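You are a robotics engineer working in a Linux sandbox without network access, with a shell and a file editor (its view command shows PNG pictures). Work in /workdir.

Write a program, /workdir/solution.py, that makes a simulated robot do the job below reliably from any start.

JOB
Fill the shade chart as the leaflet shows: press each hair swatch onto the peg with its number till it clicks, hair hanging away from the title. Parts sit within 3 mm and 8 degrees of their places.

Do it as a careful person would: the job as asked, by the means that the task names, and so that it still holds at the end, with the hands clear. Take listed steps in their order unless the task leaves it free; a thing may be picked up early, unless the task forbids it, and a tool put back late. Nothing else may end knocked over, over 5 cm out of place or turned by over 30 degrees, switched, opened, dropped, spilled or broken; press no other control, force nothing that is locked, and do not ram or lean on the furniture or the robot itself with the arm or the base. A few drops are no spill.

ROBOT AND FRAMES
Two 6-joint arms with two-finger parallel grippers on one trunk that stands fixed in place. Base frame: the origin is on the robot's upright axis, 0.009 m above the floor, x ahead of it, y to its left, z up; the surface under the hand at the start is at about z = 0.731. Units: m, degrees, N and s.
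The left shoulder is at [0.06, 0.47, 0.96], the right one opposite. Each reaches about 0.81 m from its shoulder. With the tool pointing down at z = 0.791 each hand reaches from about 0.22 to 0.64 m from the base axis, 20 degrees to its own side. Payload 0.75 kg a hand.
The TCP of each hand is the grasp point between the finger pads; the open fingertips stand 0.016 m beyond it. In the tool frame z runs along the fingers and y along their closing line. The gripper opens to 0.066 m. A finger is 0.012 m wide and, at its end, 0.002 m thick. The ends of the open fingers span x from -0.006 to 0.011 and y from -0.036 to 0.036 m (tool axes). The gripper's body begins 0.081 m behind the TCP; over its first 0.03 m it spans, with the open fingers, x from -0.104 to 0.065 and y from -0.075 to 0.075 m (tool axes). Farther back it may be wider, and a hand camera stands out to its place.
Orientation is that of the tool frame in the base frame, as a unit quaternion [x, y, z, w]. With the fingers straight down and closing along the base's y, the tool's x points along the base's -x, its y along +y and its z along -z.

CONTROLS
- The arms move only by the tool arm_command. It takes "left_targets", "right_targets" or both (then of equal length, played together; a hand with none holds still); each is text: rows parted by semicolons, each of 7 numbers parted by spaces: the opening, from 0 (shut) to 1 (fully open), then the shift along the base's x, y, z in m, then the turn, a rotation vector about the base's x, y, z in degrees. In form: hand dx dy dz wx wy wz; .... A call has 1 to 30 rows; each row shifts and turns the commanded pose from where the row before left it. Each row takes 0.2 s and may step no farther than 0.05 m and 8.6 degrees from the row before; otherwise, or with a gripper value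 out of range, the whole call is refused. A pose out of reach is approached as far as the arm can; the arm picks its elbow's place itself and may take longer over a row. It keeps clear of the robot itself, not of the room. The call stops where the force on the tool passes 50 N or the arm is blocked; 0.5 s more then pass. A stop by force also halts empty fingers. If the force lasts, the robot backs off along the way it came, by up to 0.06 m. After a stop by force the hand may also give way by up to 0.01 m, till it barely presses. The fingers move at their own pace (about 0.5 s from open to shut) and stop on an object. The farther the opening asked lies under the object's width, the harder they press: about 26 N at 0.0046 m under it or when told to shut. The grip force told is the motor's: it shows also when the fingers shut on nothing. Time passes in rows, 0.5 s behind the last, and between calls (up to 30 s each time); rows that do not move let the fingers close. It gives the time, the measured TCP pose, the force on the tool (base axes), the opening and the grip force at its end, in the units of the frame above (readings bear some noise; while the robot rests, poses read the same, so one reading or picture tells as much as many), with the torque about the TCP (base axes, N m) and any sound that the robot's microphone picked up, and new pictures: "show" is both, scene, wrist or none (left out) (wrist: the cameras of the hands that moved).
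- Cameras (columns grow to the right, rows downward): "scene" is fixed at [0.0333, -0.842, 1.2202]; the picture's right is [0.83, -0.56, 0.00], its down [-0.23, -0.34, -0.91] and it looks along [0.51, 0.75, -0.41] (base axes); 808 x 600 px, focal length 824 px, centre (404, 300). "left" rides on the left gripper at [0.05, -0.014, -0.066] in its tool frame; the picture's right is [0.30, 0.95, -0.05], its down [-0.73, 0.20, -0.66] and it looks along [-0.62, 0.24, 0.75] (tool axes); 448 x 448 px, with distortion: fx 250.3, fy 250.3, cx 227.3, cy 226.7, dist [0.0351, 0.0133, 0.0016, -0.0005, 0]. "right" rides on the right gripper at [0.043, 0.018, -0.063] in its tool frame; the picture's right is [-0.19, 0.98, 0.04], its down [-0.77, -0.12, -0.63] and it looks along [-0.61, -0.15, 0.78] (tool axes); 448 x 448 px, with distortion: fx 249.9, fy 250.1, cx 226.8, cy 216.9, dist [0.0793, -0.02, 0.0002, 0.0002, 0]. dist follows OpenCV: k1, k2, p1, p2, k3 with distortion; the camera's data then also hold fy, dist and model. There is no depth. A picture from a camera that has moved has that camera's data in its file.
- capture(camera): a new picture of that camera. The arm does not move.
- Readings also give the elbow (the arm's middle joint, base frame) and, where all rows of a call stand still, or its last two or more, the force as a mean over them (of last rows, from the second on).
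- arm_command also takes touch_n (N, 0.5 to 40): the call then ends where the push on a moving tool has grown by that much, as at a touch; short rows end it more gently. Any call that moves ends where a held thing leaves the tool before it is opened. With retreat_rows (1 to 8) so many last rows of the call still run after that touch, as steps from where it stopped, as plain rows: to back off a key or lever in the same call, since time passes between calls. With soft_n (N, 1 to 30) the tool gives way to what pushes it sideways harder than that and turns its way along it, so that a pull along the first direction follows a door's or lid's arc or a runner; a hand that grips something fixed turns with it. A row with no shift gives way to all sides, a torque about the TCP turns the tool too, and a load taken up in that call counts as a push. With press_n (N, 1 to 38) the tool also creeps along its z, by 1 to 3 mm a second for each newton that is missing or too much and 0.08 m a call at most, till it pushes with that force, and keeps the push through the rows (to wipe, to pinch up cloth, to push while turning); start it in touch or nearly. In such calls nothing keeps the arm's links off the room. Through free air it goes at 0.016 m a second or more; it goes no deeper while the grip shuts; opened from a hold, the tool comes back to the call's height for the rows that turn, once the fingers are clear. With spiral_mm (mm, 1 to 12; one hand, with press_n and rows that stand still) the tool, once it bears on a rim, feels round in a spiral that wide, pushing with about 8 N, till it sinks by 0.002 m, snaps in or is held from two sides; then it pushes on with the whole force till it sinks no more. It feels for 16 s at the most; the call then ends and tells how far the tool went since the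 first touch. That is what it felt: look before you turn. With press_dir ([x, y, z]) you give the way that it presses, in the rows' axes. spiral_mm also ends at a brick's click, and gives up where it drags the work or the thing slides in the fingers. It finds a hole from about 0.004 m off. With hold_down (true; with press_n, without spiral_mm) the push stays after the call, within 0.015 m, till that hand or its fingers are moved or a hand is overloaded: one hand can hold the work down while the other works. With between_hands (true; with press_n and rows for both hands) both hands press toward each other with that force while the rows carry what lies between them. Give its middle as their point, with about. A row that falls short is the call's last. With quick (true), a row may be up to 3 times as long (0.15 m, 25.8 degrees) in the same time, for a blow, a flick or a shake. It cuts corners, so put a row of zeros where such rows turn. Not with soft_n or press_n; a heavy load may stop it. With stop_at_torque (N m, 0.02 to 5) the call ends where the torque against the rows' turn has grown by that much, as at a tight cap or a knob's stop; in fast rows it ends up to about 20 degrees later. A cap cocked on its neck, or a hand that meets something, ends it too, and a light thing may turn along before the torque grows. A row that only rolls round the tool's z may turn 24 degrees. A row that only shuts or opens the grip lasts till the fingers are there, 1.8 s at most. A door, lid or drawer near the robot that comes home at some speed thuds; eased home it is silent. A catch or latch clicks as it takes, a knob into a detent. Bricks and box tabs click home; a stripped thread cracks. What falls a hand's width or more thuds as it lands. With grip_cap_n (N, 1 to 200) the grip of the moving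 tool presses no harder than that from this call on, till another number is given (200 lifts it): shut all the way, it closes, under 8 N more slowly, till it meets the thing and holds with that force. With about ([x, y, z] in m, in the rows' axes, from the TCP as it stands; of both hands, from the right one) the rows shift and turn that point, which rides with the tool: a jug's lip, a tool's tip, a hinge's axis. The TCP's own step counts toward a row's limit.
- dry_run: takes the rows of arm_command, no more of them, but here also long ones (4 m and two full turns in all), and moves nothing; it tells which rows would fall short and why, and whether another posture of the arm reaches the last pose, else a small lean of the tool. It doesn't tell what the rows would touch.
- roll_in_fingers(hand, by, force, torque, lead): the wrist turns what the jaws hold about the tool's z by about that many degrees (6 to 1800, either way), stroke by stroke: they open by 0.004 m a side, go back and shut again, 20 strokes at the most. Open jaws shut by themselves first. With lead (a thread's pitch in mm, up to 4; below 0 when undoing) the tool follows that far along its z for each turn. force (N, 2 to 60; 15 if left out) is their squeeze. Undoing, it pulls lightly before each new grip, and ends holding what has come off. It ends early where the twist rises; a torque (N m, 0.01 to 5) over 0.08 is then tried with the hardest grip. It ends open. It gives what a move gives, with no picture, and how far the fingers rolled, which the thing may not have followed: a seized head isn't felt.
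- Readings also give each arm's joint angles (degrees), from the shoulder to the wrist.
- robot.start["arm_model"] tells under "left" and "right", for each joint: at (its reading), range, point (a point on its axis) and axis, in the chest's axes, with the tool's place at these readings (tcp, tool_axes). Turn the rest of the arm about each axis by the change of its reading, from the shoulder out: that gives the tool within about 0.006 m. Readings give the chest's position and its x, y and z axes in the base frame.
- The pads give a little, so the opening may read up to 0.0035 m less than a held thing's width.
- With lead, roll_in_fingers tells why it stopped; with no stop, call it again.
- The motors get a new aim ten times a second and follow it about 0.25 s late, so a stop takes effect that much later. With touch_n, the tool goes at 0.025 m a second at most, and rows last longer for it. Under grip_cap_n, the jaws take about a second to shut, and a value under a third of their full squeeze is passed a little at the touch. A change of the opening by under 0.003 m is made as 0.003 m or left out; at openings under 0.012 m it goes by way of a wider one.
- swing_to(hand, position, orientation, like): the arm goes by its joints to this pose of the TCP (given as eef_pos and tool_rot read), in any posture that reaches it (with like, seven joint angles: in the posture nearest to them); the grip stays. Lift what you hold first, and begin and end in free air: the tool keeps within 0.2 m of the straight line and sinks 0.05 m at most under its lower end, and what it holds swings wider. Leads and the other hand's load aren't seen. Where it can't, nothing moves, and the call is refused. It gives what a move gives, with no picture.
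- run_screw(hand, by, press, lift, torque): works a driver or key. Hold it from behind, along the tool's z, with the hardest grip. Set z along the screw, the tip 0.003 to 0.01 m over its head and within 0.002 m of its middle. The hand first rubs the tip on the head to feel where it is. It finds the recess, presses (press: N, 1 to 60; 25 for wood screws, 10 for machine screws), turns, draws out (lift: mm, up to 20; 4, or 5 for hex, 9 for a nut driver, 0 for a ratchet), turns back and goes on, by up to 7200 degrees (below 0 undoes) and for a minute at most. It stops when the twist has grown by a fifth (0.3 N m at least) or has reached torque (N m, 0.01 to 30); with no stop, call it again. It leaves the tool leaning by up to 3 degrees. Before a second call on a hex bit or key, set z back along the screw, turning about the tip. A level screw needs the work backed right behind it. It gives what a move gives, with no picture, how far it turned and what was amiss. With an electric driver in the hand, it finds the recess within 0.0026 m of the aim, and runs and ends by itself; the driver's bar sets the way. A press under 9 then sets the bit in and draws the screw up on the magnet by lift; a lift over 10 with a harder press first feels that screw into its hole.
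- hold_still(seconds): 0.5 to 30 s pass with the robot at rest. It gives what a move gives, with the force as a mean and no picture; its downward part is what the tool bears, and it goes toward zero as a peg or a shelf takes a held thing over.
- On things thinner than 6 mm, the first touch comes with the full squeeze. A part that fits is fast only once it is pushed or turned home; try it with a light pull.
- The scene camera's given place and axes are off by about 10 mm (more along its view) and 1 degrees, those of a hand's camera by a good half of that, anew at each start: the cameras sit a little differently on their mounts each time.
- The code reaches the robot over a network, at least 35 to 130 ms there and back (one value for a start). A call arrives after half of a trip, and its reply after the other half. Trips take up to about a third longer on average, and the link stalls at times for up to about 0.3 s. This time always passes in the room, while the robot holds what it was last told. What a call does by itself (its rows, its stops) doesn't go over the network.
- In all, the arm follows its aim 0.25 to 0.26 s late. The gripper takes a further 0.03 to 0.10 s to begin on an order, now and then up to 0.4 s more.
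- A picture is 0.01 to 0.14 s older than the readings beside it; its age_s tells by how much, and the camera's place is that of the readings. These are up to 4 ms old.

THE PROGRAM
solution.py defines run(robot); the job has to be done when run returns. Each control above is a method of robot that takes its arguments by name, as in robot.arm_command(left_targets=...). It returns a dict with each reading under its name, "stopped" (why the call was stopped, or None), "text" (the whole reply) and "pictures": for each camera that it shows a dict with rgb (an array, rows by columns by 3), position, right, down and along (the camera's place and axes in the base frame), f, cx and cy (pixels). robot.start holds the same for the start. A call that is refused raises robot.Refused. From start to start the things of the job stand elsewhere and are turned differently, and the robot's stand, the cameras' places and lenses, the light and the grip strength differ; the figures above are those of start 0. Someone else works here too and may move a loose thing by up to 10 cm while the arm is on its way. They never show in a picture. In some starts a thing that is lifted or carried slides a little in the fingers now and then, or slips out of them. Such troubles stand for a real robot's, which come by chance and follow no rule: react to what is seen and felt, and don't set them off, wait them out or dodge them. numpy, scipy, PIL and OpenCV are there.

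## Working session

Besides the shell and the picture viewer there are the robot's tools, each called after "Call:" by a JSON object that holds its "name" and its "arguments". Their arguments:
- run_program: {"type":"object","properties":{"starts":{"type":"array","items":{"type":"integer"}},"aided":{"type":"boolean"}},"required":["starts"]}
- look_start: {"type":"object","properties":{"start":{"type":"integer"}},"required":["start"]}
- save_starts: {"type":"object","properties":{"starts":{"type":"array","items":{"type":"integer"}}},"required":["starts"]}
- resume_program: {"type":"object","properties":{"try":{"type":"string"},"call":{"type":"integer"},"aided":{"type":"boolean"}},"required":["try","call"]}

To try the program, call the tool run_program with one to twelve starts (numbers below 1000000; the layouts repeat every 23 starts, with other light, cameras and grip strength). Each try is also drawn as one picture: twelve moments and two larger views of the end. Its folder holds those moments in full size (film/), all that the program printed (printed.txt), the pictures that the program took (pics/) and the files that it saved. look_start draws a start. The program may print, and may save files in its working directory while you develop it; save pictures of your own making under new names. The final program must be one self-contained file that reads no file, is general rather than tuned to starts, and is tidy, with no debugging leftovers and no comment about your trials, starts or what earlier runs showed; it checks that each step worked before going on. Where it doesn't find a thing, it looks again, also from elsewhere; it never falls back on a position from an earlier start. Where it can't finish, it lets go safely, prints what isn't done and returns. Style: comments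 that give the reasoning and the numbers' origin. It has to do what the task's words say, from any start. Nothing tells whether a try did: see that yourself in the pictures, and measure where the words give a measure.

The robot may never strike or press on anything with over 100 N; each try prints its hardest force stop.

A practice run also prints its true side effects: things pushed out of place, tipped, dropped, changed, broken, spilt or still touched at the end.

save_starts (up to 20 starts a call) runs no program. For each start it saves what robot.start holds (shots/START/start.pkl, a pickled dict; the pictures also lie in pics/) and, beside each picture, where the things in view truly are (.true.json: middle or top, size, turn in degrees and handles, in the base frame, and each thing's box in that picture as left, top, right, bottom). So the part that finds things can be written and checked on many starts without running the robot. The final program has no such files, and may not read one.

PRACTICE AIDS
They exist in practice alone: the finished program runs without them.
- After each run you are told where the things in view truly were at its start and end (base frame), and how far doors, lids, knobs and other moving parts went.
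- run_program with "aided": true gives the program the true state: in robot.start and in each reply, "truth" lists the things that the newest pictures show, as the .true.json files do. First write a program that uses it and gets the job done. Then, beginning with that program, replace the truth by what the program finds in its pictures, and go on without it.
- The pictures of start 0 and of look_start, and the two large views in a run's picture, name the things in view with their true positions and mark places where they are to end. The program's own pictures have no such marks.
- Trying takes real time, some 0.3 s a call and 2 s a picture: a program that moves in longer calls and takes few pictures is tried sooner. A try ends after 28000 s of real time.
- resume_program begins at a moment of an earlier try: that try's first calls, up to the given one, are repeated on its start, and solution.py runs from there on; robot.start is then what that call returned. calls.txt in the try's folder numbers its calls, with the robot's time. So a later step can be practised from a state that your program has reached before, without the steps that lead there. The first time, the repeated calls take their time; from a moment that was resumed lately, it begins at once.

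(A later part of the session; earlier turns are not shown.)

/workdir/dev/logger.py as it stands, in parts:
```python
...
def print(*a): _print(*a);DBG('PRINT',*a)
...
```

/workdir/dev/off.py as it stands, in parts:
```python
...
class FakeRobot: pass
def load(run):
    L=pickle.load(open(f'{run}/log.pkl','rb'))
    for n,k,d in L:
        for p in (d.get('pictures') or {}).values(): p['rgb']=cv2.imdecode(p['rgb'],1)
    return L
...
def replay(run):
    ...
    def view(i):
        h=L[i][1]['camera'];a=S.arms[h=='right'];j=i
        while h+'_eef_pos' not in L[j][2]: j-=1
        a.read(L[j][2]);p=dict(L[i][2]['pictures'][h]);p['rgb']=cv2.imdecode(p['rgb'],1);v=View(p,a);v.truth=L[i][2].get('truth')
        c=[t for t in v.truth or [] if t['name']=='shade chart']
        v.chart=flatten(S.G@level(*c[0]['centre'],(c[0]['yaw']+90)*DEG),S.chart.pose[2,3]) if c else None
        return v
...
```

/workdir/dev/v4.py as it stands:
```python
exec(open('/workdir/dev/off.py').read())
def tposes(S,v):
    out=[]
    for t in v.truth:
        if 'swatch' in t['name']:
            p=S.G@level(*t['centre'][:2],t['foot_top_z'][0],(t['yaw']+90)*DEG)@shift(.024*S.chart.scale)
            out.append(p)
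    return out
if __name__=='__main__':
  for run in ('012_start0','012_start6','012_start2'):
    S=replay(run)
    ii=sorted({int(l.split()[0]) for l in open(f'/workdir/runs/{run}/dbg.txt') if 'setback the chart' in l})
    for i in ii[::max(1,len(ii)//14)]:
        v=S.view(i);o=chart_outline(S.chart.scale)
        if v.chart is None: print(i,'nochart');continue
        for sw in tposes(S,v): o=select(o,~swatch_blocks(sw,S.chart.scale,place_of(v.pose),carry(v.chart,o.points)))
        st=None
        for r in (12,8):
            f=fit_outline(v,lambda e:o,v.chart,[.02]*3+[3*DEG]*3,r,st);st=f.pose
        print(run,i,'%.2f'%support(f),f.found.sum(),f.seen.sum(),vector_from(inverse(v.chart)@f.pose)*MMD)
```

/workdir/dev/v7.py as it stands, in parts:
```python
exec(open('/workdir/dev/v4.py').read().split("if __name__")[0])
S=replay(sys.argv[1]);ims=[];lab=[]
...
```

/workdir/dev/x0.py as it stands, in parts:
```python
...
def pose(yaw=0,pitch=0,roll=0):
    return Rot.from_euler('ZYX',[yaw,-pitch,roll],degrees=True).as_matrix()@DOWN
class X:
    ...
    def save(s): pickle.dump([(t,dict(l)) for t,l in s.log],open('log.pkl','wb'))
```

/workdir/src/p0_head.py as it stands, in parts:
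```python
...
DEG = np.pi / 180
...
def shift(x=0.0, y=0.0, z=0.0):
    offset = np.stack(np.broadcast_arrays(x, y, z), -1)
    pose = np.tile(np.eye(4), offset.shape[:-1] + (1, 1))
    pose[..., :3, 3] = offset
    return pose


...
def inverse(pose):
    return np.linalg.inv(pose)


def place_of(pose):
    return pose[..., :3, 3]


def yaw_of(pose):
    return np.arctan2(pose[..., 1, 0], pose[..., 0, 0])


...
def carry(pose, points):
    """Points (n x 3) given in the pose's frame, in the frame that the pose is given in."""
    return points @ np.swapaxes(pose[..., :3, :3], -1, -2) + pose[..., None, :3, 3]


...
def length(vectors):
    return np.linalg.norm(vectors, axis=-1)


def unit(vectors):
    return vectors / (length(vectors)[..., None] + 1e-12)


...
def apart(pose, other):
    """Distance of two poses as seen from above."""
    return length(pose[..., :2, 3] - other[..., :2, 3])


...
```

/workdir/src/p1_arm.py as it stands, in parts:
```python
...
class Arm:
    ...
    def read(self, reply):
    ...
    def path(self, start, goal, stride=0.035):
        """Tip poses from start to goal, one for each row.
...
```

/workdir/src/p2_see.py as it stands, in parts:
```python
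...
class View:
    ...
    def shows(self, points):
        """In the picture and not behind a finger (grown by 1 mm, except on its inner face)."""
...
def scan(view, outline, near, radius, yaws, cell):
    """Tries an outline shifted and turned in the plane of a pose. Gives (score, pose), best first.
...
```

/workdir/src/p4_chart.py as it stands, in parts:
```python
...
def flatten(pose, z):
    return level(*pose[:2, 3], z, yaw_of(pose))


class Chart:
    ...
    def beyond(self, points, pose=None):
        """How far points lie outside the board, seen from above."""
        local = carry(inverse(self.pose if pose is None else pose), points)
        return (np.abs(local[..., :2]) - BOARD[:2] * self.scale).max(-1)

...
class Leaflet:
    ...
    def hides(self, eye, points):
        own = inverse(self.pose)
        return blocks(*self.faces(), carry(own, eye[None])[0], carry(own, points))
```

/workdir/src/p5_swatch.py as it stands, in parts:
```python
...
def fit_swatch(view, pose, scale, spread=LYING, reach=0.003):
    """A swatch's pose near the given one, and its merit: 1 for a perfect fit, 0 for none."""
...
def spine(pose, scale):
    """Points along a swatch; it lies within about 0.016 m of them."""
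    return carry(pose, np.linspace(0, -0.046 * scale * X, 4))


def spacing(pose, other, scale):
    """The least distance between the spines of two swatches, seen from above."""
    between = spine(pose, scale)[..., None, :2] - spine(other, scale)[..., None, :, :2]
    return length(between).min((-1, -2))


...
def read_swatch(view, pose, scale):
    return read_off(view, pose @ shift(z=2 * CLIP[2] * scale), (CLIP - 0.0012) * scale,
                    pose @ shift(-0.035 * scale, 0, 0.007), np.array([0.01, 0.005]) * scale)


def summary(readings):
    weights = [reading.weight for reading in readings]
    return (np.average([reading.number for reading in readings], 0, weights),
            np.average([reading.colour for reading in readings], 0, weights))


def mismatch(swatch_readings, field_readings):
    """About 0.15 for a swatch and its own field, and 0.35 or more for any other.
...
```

View /workdir/v/m.png

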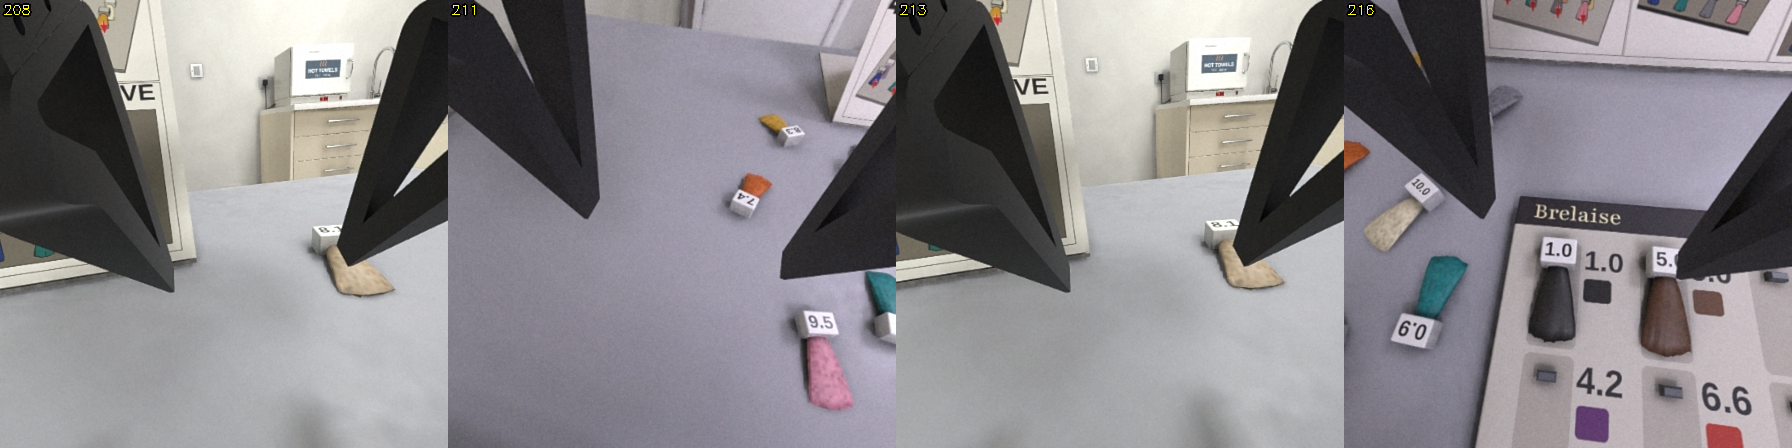

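```bash
cd /workdir && cat > dev/b1.py <<'E'
"""recall benchmark: every true swatch that is well in sight"""
exec(open('/workdir/dev/v4.py').read().split("if __name__")[0])
RUNS=sorted(os.path.basename(r) for k in ('016','019','025') for r in glob.glob(f'/workdir/runs/{k}_*') if not r.endswith('019_start34'))
_so=swatch_outline
def free(eye,scale):
    o=_so(eye,scale);return o._replace(contrast=0*o.contrast)
out=[]
for run in RUNS[int(sys.argv[1])::2]:
    S=replay(run);sc=S.chart.scale
    for i in S.caps[:170]:
        v=S.view(i)
        if v.width<.06: continue
        P=tposes(S,v);eye=place_of(v.pose)
        for p in P:
            onch=p[2,3]>S.chart.table+.008
            if onch and (i%4): continue
            p=flatten(p,S.chart.pose[2,3] if onch else S.chart.table)
            o=_so(place_of(inverse(p)@v.pose),sc);d=length(place_of(p)-eye)
            if v.shows(carry(p,o.points)).mean()<.9 or d>.36: continue
            g=[(s,q) for s,q in scan(v,_so(5*Z,sc),p,.012,np.arange(-20,21,10)*DEG,.0015)][:1]
            if not g: continue
            s,q=g[0];row=[RUNS.index(run),i,*p[:2,3],onch,d,s,apart(q,p)*1000]
            for swatch_outline in (_so,free):
                f,m=fit_swatch(v,q,sc);r=read_swatch(v,f,sc);mm=sorted(mismatch(r,F) for F in S.fields)
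                row+=[m,apart(f,p)*1000,abs(yaw_of(inverse(f)@p))/DEG,mm[0],mm[1]]
            swatch_outline=_so
            out.append(row)
np.save(f'/tmp/b1_{sys.argv[1]}.npy',np.array(out,float))
E
time (python3 dev/b1.py 0 & python3 dev/b1.py 1; wait); python3 - <<'E'
import numpy as np
np.set_printoptions(precision=2,suppress=True,linewidth=200)
R=np.vstack([np.load(f'/tmp/b1_{k}.npy') for k in (0,1)]);print(len(R))
for on in (0,1):
  for lo,hi in ((0,.17),(.17,.26),(.26,.36)):
    r=R[(R[:,4]==on)&(R[:,5]>lo)&(R[:,5]<hi)];print(on,lo,len(r),'scan',np.percentile(r[:,6],[0,1,5,50]),'>4mm',(r[:,7]>4).mean())
    for k in (8,13):
        print('   merit',np.percentile(r[:,k],[0,1,5,50]),'err',np.percentile(r[:,k+1],[50,95,99]),'yaw',np.percentile(r[:,k+2],[50,99]),'mis',np.percentile(r[:,k+3],[50,90,95,99]),'2nd',np.percentile(r[:,k+4],[0,1,5,50]))
print(R[(R[:,4]==0)&((R[:,8]<.8)|(R[:,6]<.47))])
E
```

```text
1583
0 0 273 scan [0.62 0.7  0.75 0.89] >4mm 0.054945054945054944
   merit [0.7  0.78 0.84 0.95] err [1.25 3.14 3.91] yaw [0.28 1.01] mis [0.11 0.23 0.35 0.58] 2nd [0.36 0.37 0.41 0.49]
   merit [0.7  0.78 0.84 0.95] err [1.26 3.14 3.91] yaw [0.28 1.08] mis [0.11 0.23 0.35 0.58] 2nd [0.35 0.38 0.41 0.49]
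0 0.17 448 scan [0.55 0.63 0.69 0.9 ] >4mm 0.046875
   merit [0.52 0.79 0.84 0.95] err [1.07 2.52 3.42] yaw [0.31 1.83] mis [0.11 0.3  0.57 1.  ] 2nd [0.34 0.38 0.41 0.49]
   merit [0.62 0.79 0.84 0.95] err [1.07 2.51 3.42] yaw [0.32 1.83] mis [0.11 0.3  0.56 1.  ] 2nd [0.34 0.38 0.41 0.49]
0 0.26 487 scan [0.46 0.49 0.6  0.83] >4mm 0.10882956878850103
   merit [0.6  0.7  0.83 0.95] err [1.1  3.09 6.25] yaw [0.41 4.55] mis [0.14 0.39 0.5  0.63] 2nd [0.3  0.35 0.39 0.51]
   merit [0.6  0.72 0.83 0.95] err [1.11 3.09 5.55] yaw [0.41 4.11] mis [0.14 0.39 0.5  0.63] 2nd [0.3  0.35 0.39 0.51]
1 0 70 scan [0.74 0.76 0.81 0.91] >4mm 0.0
   merit [0.72 0.73 0.8  0.94] err [0.91 2.1  2.49] yaw [0.38 1.12] mis [0.09 0.24 0.3  0.44] 2nd [0.35 0.36 0.38 0.48]
   merit [0.72 0.73 0.79 0.93] err [0.91 2.1  2.49] yaw [0.37 1.12] mis [0.09 0.24 0.3  0.44] 2nd [0.35 0.36 0.38 0.48]
1 0.17 153 scan [0.65 0.7  0.79 0.91] >4mm 0.16993464052287582
   merit [0.77 0.8  0.87 0.95] err [0.94 2.18 2.93] yaw [0.28 1.07] mis [0.13 0.21 0.24 0.68] 2nd [0.29 0.32 0.36 0.53]
   merit [0.77 0.8  0.87 0.95] err [0.98 2.58 6.1 ] yaw [0.28 1.07] mis [0.13 0.23 0.29 0.78] 2nd [0.29 0.32 0.36 0.53]
1 0.26 152 scan [0.62 0.7  0.74 0.9 ] >4mm 0.2894736842105263
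   merit [0.69 0.78 0.83 0.94] err [0.91 3.14 3.93] yaw [0.36 1.55] mis [0.16 0.36 0.43 0.48] 2nd [0.31 0.32 0.35 0.51]
   merit [0.7  0.73 0.83 0.94] err [1.   4.93 7.02] yaw [0.37 1.62] mis [0.18 0.41 0.45 0.49] 2nd [0.31 0.32 0.35 0.52]
[[  2.    92.     0.52   0.39   0.     0.33   0.51   9.     0.68   9.86   4.09   0.44   0.59   0.7    9.79   4.04   0.44   0.59]
 [  2.   126.     0.31   0.28   0.     0.22   0.79   2.12   0.79   0.51   0.06   0.13   0.61   0.79   0.52   0.06   0.13   0.61]
 [  2.   376.     0.52   0.24   0.     0.34   0.46   3.35   0.88   1.64   4.5    0.53   0.6    0.88   1.64   4.5    0.53   0.6 ]
 [  4.   247.     0.6    0.27   0.     0.3    0.57   9.49   0.76  10.04   7.86   0.44   0.58   0.76  10.05   7.86   0.44   0.58]
 [  6.    44.     0.47  -0.21   0.     0.26   0.55   6.36   0.52   6.91   4.93   0.57   0.74   0.62   6.17   4.31   0.55   0.71]
 [  6.    79.     0.55  -0.36   0.     0.27   0.72   7.5    0.8    5.07   0.52   0.46   0.65   0.81   5.08   0.53   0.45   0.65]
 [  6.   151.     0.37  -0.28   0.     0.14   0.84   3.35   0.78   2.96   0.99   0.06   0.48   0.78   2.96   0.99   0.06   0.48]
 [ 12.    58.     0.56  -0.25   0.     0.27   0.94   0.     0.8    0.91   0.11   0.52   0.82   0.8    0.92   0.12   0.52   0.82]
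 [ 12.   315.     0.57   0.3    0.     0.33   0.63   6.     0.71   6.24   5.29   0.38   0.59   0.73   3.51   1.1    0.15   0.54]
 [ 14.   144.     0.57   0.3    0.     0.27   0.62   7.65   0.6    6.5    0.83   0.33   0.59   0.6    6.54   0.73   0.32   0.58]
 [ 14.   504.     0.57   0.3    0.     0.28   0.66   6.18   0.65   6.31   0.13   0.35   0.5    0.67   6.31   0.19   0.35   0.5 ]
 [ 16.   427.     0.52  -0.28   0.     0.15   0.87   1.5    0.7    1.64   0.61   0.08   0.44   0.7    1.64   0.61   0.08   0.44]
 [ 16.   432.     0.52  -0.28   0.     0.15   0.88   1.5    0.78   2.03   0.66   0.07   0.44   0.78   2.03   0.66   0.07   0.44]
 [  1.   248.     0.55  -0.36   0.     0.15   0.85   0.     0.78   0.5    0.49   0.08   0.46   0.78   0.5    0.49   0.08   0.46]
 [  1.   502.     0.57   0.3    0.     0.27   0.65   6.18   0.61   5.44   0.69   0.39   0.64   0.64   5.42   0.72   0.4    0.64]
 [  3.   282.     0.71  -0.23   0.     0.15   0.82   3.35   0.73   0.9    0.27   0.1    0.5    0.73   0.9    0.27   0.1    0.5 ]
 [  5.     7.     0.58   0.23   0.     0.24   0.79   1.5    0.78   0.92   1.88   0.09   0.5    0.79   0.92   1.87   0.09   0.5 ]
 [  5.   291.     0.58   0.23   0.     0.29   0.7    3.     0.79   0.93   8.52   0.27   0.63   0.79   0.94   8.53   0.27   0.63]
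 [  5.   442.     0.58   0.23   0.     0.15   0.8    1.5    0.79   0.73   0.99   0.13   0.43   0.78   0.71   1.15   0.13   0.43]
 [  7.     5.     0.68   0.26   0.     0.35   0.68   0.     0.8    1.53   0.5    0.19   0.56   0.8    1.53   0.5    0.19   0.56]
 [  7.    76.     0.68   0.26   0.     0.26   0.66  12.09   0.64  10.94   1.84   0.44   0.49   0.65  10.97   1.84   0.44   0.49]
 [  7.    87.     0.68   0.26   0.     0.35   0.57   2.12   0.8    1.42  12.77   0.45   0.47   0.77   1.37  12.86   0.45   0.48]
 [  9.   228.     0.33  -0.21   0.     0.24   0.75   4.24   0.8    0.69   1.83   0.57   0.68   0.8    0.69   1.83   0.57   0.68]
 [ 11.    36.     0.63  -0.21   0.     0.34   0.9    3.     0.79   1.78   0.69   0.32   0.59   0.79   1.78   0.71   0.32   0.59]
 [ 11.    38.     0.5   -0.25   0.     0.34   0.69   1.5    0.75   1.4    0.37   0.13   0.57   0.75   1.4    0.38   0.13   0.57]
 [ 11.   250.     0.28  -0.26   0.     0.25   0.9    1.5    0.78   0.9    0.52   0.26   0.44   0.77   0.9    0.54   0.27   0.44]
 [ 11.   369.     0.28  -0.26   0.     0.25   0.9    1.5    0.77   0.82   0.47   0.27   0.44   0.77   0.83   0.44   0.27   0.44]
 [ 15.    66.     0.57  -0.28   0.     0.33   0.53   8.49   0.6    8.74   2.72   0.41   0.7    0.61   8.79   2.72   0.41   0.7 ]
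 [ 15.   118.     0.49   0.18   0.     0.26   0.7    2.12   0.8    0.75   0.06   0.77   0.83   0.8    0.75   0.06   0.77   0.83]]
real	0m59.428s
user	1m54.380s
sys	0m0.804s
```

```bash
cd /workdir && cat > dev/b2.py <<'E'
"""all candidates of take_in"""
exec(open('/workdir/dev/b1.py').read().split("_so=")[0])
out=[]
for run in RUNS[int(sys.argv[1])::2]:
    S=replay(run);sc=S.chart.scale;ch=S.chart
    for i in S.caps[:170:2]:
        v=S.view(i)
        if v.chart is not None: ch.pose=v.chart
        if v.width<.06: continue
        P=np.array(tposes(S,v)+[shift(9)]);eye,axis=place_of(v.pose),v.pose[:3,2]
        mid=eye+axis*(eye[2]-ch.table)/max(-axis[2],.6)
        for h in (ch.table,ch.pose[2,3]):
            for s,q in scan(v,swatch_outline(5*Z,sc),shift(*mid[:2],h),.19,np.arange(0,360,10)*DEG,.0015):
                if s<.45: break
                f,m=fit_swatch(v,q,sc);f=flatten(f,h)
                on=ch.beyond(spine(f,sc)[:1])[0]<0
                if m<.5 or on!=(h>ch.table) or S.leaflet.hides(eye,spine(f,sc)).any(): continue
                r=read_swatch(v,f,sc);mm=np.array([mismatch(r,F) for F in S.fields]);k=mm.argmin()
                num=r[0].number@unit(summary(S.fields[k])[0]) if r else 0
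                j=apart(P,f).argmin()
                out.append([RUNS.index(run),i,*f[:2,3],on,length(place_of(f)-eye),s,m,mm[k],np.sort(mm)[1],num,length(r[0].number) if r else 0,apart(P[j],f)*1000,abs(yaw_of(inverse(f)@P[j]))/DEG,spacing(P,f,sc).min()*1000,k,yaw_of(f)])
np.save(f'/tmp/b2_{sys.argv[1]}.npy',np.array(out,float))
E
time (python3 dev/b2.py 0 & python3 dev/b2.py 1; wait); cat > /tmp/an.py <<'E'
import numpy as np
np.set_printoptions(precision=2,suppress=True,linewidth=200)
R=np.vstack([np.load(f'/tmp/b2_{k}.npy') for k in (0,1)]);print(len(R))
real=(R[:,12]<5)&(R[:,13]<10);over=~real&(R[:,14]<15);ghost=~real&~over
for n,k in (('real',real),('overlap',over),('ghost',ghost)):
    r=R[k];print(n,len(r))
    for nm,x in (('score',r[:,6]),('merit',r[:,7]),('mis',r[:,8]),('num',r[:,10]),('q',r[:,6]+r[:,7]-np.minimum(r[:,8],.5))): print('   ',nm,np.percentile(x,[0,1,5,10,50,90,99,100]))
E
python3 /tmp/an.py
```

```text
Still running in the background as job /tmp/bash_jobs.1000/fda0f6d6e34b (pid 6035).
```

```bash
cat /tmp/bash_jobs.1000/fda0f6d6e34b/stdout /tmp/bash_jobs.1000/fda0f6d6e34b/stderr; cat >> /tmp/an.py <<'E'
print()
s,m,mis,num,leg=R[:,6],R[:,7],R[:,8],R[:,10],R[:,11]
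def rule(n,k): print(n,'real %.3f'%k[real].mean(),'near %.3f'%k[real&(R[:,5]<.2)].mean(),'overlap',k[over].sum(),'ghost',k[ghost].sum(),'on chart',k[ghost&(R[:,4]>0)].sum())
rule('old',m>.76)
for t in (1.1,1.15,1.2,1.25): rule('m+s/2>%g'%t,m+s/2>t)
for t in (1.0,1.05,1.1,1.15,1.2): rule('m+s-mis>%g'%t,m+s-np.minimum(mis,.5)>t)
for t in (1.6,1.7,1.8,1.9): rule('m+s+num/2>%g'%t,m+s+np.maximum(num,.3)/2>t)
q=m+s-np.minimum(mis,.5)
print(R[ghost&(q>1.0)][:,:16])
E
python3 /tmp/an.py | tail -n +20
```

```text
9151
real 1868
    score [0.45 0.49 0.54 0.6  0.82 0.93 0.97 0.98]
    merit [0.53 0.65 0.77 0.84 0.95 0.99 1.   1.  ]
    mis [0.02 0.04 0.06 0.07 0.16 1.   1.   1.  ]
    num [-0.07  0.    0.    0.    0.92  0.98  0.99  1.  ]
    q [0.53 0.69 0.92 1.03 1.58 1.78 1.86 1.9 ]
overlap 2248
    score [0.45 0.45 0.46 0.48 0.55 0.66 0.74 0.85]
    merit [0.5  0.5  0.51 0.52 0.6  0.72 0.82 0.97]
    mis [0.21 0.3  0.34 0.37 0.51 0.8  1.   1.12]
    num [-0.28 -0.09  0.    0.    0.18  0.45  0.57  0.75]
    q [0.46 0.48 0.52 0.55 0.69 0.89 1.07 1.22]
ghost 5035
    score [0.45 0.45 0.46 0.47 0.52 0.6  0.67 0.74]
    merit [0.5  0.5  0.51 0.51 0.58 0.7  0.79 0.9 ]
    mis [0.24 0.31 0.35 0.39 0.58 0.7  1.   1.02]
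    num [-0.24 -0.11 -0.02  0.    0.05  0.47  0.58  0.74]
    q [0.45 0.47 0.5  0.52 0.63 0.8  0.93 1.14]

real	11m59.225s
user	21m47.710s
sys	0m19.957s

old real 0.958 near 0.959 overlap 100 ghost 133 on chart 99
m+s/2>1.1 real 0.950 near 0.966 overlap 59 ghost 19 on chart 14
m+s/2>1.15 real 0.927 near 0.951 overlap 14 ghost 3 on chart 3
m+s/2>1.2 real 0.883 near 0.911 overlap 4 ghost 0 on chart 0
m+s/2>1.25 real 0.793 near 0.854 overlap 1 ghost 0 on chart 0
m+s-mis>1 real 0.918 near 0.946 overlap 57 ghost 5 on chart 4
m+s-mis>1.05 real 0.888 near 0.916 overlap 29 ghost 1 on chart 1
m+s-mis>1.1 real 0.852 near 0.891 overlap 15 ghost 1 on chart 1
m+s-mis>1.15 real 0.808 near 0.846 overlap 5 ghost 0 on chart 0
m+s-mis>1.2 real 0.771 near 0.817 overlap 2 ghost 0 on chart 0
m+s+num/2>1.6 real 0.936 near 0.964 overlap 68 ghost 6 on chart 5
m+s+num/2>1.7 real 0.884 near 0.916 overlap 9 ghost 1 on chart 1
m+s+num/2>1.8 real 0.800 near 0.844 overlap 1 ghost 0 on chart 0
m+s+num/2>1.9 real 0.733 near 0.791 overlap 0 ghost 0 on chart 0
[[ 12.   705.     0.62   0.12   1.     0.3    0.6    0.77   0.36   0.46   0.52   1.    25.29 100.4   25.29   0.  ]
 [  1.    44.     0.65   0.01   1.     0.35   0.58   0.9    0.34   0.35   0.59   1.   162.6  110.45 113.31   2.  ]
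 [  1.    44.     0.65  -0.02   1.     0.35   0.53   0.79   0.31   0.47   0.57   1.   132.46  95.29 127.59   3.  ]
 [  3.    19.     0.67  -0.03   1.     0.36   0.61   0.68   0.26   0.4    0.6    1.   187.42  78.13 110.13  10.  ]
 [  9.    52.     0.67   0.08   0.     0.35   0.62   0.68   0.31   0.54   0.52   0.86 160.87 107.38 160.51   0.  ]]
```

```bash
cd /workdir && cat >> /tmp/an.py <<'E'
print('=====')
for b in (.55,.6,.65):
  for t in (1.15,1.18,1.2,1.23): rule('b%g t%g'%(b,t),m+s/2+np.maximum(num-b,0)>t)
q=m+s/2+np.maximum(num-.6,0)
print(R[over&(q>1.18)][:,:16]);print('missed near');print(R[real&(q<1.18)&(R[:,5]<.22)][:,:16])
for t in (.45,.5,.55): print(t,(s>t).sum(),((s>t)&real&(q>1.18)).sum())
E
python3 /tmp/an.py | sed -n '/=====/,$p'; grep -h in_hand runs/0{16,19,25}_*/dbg.txt | tr -d '[]' | awk '{d=sqrt($5*$5+$7*$7); if(d>2.5||$9>4||$9<-4||$4<.8) print}' | awk '$7<2' | head -30
```

```text
=====
b0.55 t1.15 real 0.936 near 0.958 overlap 15 ghost 3 on chart 3
b0.55 t1.18 real 0.920 near 0.945 overlap 6 ghost 1 on chart 1
b0.55 t1.2 real 0.910 near 0.933 overlap 4 ghost 1 on chart 1
b0.55 t1.23 real 0.889 near 0.922 overlap 1 ghost 1 on chart 1
b0.6 t1.15 real 0.936 near 0.958 overlap 14 ghost 3 on chart 3
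b0.6 t1.18 real 0.919 near 0.945 overlap 6 ghost 1 on chart 1
b0.6 t1.2 real 0.910 near 0.933 overlap 4 ghost 0 on chart 0
b0.6 t1.23 real 0.888 near 0.922 overlap 1 ghost 0 on chart 0
b0.65 t1.15 real 0.936 near 0.958 overlap 14 ghost 3 on chart 3
b0.65 t1.18 real 0.918 near 0.945 overlap 6 ghost 1 on chart 1
b0.65 t1.2 real 0.908 near 0.933 overlap 4 ghost 0 on chart 0
b0.65 t1.23 real 0.883 near 0.922 overlap 1 ghost 0 on chart 0
[[  4.   372.     0.64  -0.25   0.     0.41   0.62   0.95   0.37   0.53   0.37   0.59   5.09   0.87   4.78  11.  ]
 [  6.   439.     0.58  -0.05   1.     0.24   0.51   0.97   1.     1.     0.     0.    11.39 169.23   2.98   0.  ]
 [  1.   594.     0.78  -0.18   0.     0.41   0.72   0.85   0.35   0.54   0.5    1.    13.51   0.43   2.1    1.  ]
 [  1.   644.     0.78  -0.18   0.     0.41   0.73   0.82   0.36   0.55   0.49   0.96  13.29   0.17   2.33   1.  ]
 [ 11.     3.     0.51   0.39   0.     0.33   0.6    0.89   0.53   0.55   0.17   1.     6.69   3.27   6.69  11.  ]
 [ 15.     7.     0.65   0.28   0.     0.27   0.63   0.89   0.48   0.66   0.29   1.     7.19   0.98   7.19   1.  ]]
missed near
[[  0.    19.     0.45   0.14   0.     0.18   0.59   0.73   1.     1.     0.     0.     0.61   2.11   0.61   0.  ]
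 [  6.    23.     0.48   0.23   0.     0.18   0.56   0.73   1.     1.     0.     0.     1.17   1.41   1.17   0.  ]
 [  6.   490.     0.45  -0.03   1.     0.15   0.59   0.88   1.     1.     0.     0.     0.55   1.19   0.5    0.  ]
 [  8.   135.     0.47   0.14   1.     0.14   0.75   0.77   1.     1.     0.     0.     1.05   1.74   1.05   0.  ]
 [  8.   468.     0.42   0.     1.     0.16   0.69   0.82   1.     1.     0.     0.     0.85   1.49   0.85   0.  ]
 [ 10.   355.     0.46  -0.17   1.     0.2    0.48   0.54   1.     1.     0.     0.     4.55   5.81   1.42   0.  ]
 [ 10.   403.     0.38  -0.04   1.     0.19   0.51   0.76   1.     1.     0.     0.     0.81   1.61   0.81   0.  ]
 [ 10.   503.     0.53  -0.1    1.     0.18   0.58   0.6    0.45   0.72   0.22   1.     4.94   5.98   0.9    6.  ]
 [ 10.   541.     0.53  -0.17   1.     0.18   0.52   0.59   0.48   0.62   0.11   1.     4.84   6.11   1.62   7.  ]
 [ 12.   157.     0.67  -0.15   0.     0.18   0.66   0.78   1.     1.     0.     0.     2.91   0.82   2.91   0.  ]
 [ 12.   597.     0.44   0.1    1.     0.16   0.73   0.67   1.     1.     0.     0.     0.72   3.5    0.72   0.  ]
 [ 12.   616.     0.3    0.1    1.     0.17   0.69   0.82   1.     1.     0.     0.     0.63   0.17   0.54   0.  ]
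 [ 12.   705.     0.44   0.1    1.     0.17   0.67   0.82   1.     1.     0.     0.     1.1    0.52   0.77   0.  ]
 [ 14.   254.     0.47   0.42   0.     0.17   0.69   0.83   1.     1.     0.     0.     1.75   0.13   1.7    0.  ]
 [ 14.   304.     0.47  -0.03   1.     0.14   0.64   0.85   1.     1.     0.     0.     0.29   0.51   0.29   0.  ]
 [ 14.   612.     0.54  -0.04   1.     0.18   0.64   0.68   0.32   0.66   0.54   1.     3.36   0.65   3.36   7.  ]
 [  1.   584.     0.45   0.03   1.     0.16   0.61   0.82   1.     1.     0.     0.     0.07   1.41   0.07   0.  ]
 [  1.   606.     0.45   0.03   1.     0.16   0.62   0.85   1.     1.     0.     0.     0.61   1.52   0.32   0.  ]
 [  1.   606.     0.45   0.02   1.     0.16   0.6    0.58   1.     1.     0.     0.     4.06   4.34   1.01   0.  ]
 [  3.    19.     0.46   0.25   0.     0.19   0.5    0.71   1.     1.     0.     0.     1.01   2.79   0.28   0.  ]
 [  3.    48.     0.57  -0.19   0.     0.19   0.67   0.78   1.     1.     0.     0.     0.22   2.23   0.22   0.  ]
 [  3.    65.     0.46   0.25   0.     0.2    0.61   0.86   1.     1.     0.     0.     1.3    1.01   0.69   0.  ]
 [  3.   260.     0.46   0.14   1.     0.22   0.63   0.69   1.     1.     0.     0.     4.83   6.84   2.09   0.  ]
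 [  3.   279.     0.38   0.06   1.     0.17   0.77   0.56   0.51   0.77   0.15   1.     3.43   5.28   0.53   5.  ]
 [  5.    19.     0.41   0.22   0.     0.18   0.62   0.56   0.53   0.56   0.03   1.     4.58   6.57   1.04   2.  ]
 [  5.   160.     0.46   0.1    1.     0.17   0.78   0.58   0.51   0.74   0.15   1.     4.85   8.08   1.36   0.  ]
 [  5.   243.     0.31   0.01   1.     0.15   0.56   0.55   0.59   0.66   0.1    1.     4.92   6.18   0.51   4.  ]
 [  7.   144.     0.46   0.08   1.     0.15   0.78   0.69   0.26   0.53   0.6    1.     3.8    1.71   3.8    1.  ]
 [  7.   256.     0.45   0.08   1.     0.21   0.61   0.81   1.     1.     0.     0.     0.32   3.18   0.32   0.  ]
 [  7.   442.     0.46   0.     1.     0.15   0.63   0.83   1.     1.     0.     0.     0.74   0.96   0.74   0.  ]
 [  9.    48.     0.48  -0.22   0.     0.16   0.66   0.65   1.     1.     0.     0.     1.28   1.79   1.28   0.  ]
 [  9.   130.     0.47   0.26   0.     0.21   0.74   0.81   1.     1.     0.     0.     0.65   0.66   0.65   0.  ]
 [  9.   547.     0.5   -0.08   1.     0.19   0.79   0.67   0.41   0.71   0.38   1.     3.08   1.51   3.08   7.  ]
 [  9.   547.     0.51  -0.08   1.     0.19   0.63   0.54   0.54   0.74   0.22   1.     4.81   5.88   1.     7.  ]
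 [ 11.    19.     0.52   0.24   0.     0.22   0.51   0.64   1.     1.     0.     0.     1.13   1.65   1.13   0.  ]
 [ 11.   323.     0.47   0.07   1.     0.21   0.56   0.77   1.     1.     0.     0.     4.84   2.1    3.12   0.  ]
 [ 11.   470.     0.52   0.15   1.     0.15   0.47   0.57   1.     1.     0.     0.     3.15   2.38   3.15   0.  ]
 [ 11.   517.     0.44  -0.01   1.     0.16   0.61   0.82   1.     1.     0.     0.     0.93   0.78   0.93   0.  ]
 [ 13.    19.     0.46   0.25   0.     0.18   0.65   0.77   1.     1.     0.     0.     0.55   1.07   0.55   0.  ]
 [ 13.    23.     0.46   0.25   0.     0.17   0.56   0.77   1.     1.     0.     0.     0.2    2.53   0.2    0.  ]]
0.45 9151 1716
0.5 7020 1705
0.55 4501 1673
186 368s    in_hand 0.421 -2.5 -2.2  1.7 -3.8  7.9 -3.5
398 774s    in_hand 0.716 -1.1  0.1 -0.4  0.2  0.3  0.9
401 777s    in_hand 0.749  0.1 -0.   0.2  0.   0.1  0.1
473 928s    in_hand 0.962  2.5 -0.6 -0.1 -1.6 -1.2  0.1
570 1098s    in_hand 0.979  2.6 -0.5 -0.3 -0.8 -3.8  0. 
288 566s    in_hand 0.734  0.6  0.2  0.4 -0.7 -0.4  0.3
449 887s    in_hand 0.906  2.9 -0.   0.3  0.1 -0.3  0.6
825 1629s    in_hand 0.773 -0.2 -0.   0.6  0.   0.4 -0.1
827 1631s    in_hand 0.773 -0.3 -0.  -0.1 -0.1  0.1 -0. 
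832 1638s    in_hand 0.772 -0.1 -0.   0.1 -0.   0.3 -0.1
834 1640s    in_hand 0.777  0.  -0.   0.  -0.1  0.  -0. 
843 1662s    in_hand 0.758  0.1 -0.   0.1  0.  -0.1  0. 
845 1664s    in_hand 0.765 -0.   0.  -0.   0.   0.1  0. 
855 1687s    in_hand 0.773  0.2  0.1  0.   0.2 -0.4 -0. 
857 1689s    in_hand 0.766 -0.1 -0.  -0.  -0.1  0.1 -0.1
938 1827s    in_hand 0.785  0.1 -0.  -0.  -0.2  0.1  0. 
944 1836s    in_hand 0.799 -0.2 -0.   0.   0.   0.3 -0. 
946 1837s    in_hand 0.787  0.1  0.   0.  -0.   0.   0.2
955 1859s    in_hand 0.786  0.1 -0.   0.1 -0.  -0.3  0. 
957 1861s    in_hand 0.79 -0.2 -0.  -0.2 -0.   0.2 -0. 
966 1883s    in_hand 0.789 -0.1  0.   0.   0.  -0.1  0.1
968 1885s    in_hand 0.799  0.1  0.   0.   0.   0.1 -0. 
1028 1999s    in_hand 0.836 -2.3 -0.  -1.1 -0.1  0.  -0.3
1325 2570s    in_hand 0.777  0.  -0.1  0.4  0.4 -0.1 -0. 
1327 2572s    in_hand 0.787  0.  -0.   0.  -0.   0.1 -0.1
1413 2726s    in_hand 0.795 -0.2 -0.1 -0.  -0.  -0.1 -0. 
1435 2764s    in_hand 0.76 -0.5 -0.   0.2 -0.2 -0.1 -0.1
1437 2765s    in_hand 0.765 -0.1 -0.  -0.   0.   0.  -0.1
1446 2788s    in_hand 0.764  0.1 -0.   0.1 -0.  -0.  -0.1
1448 2789s    in_hand 0.76  0.2 -0.   0.1 -0.1  0.   0. 
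```

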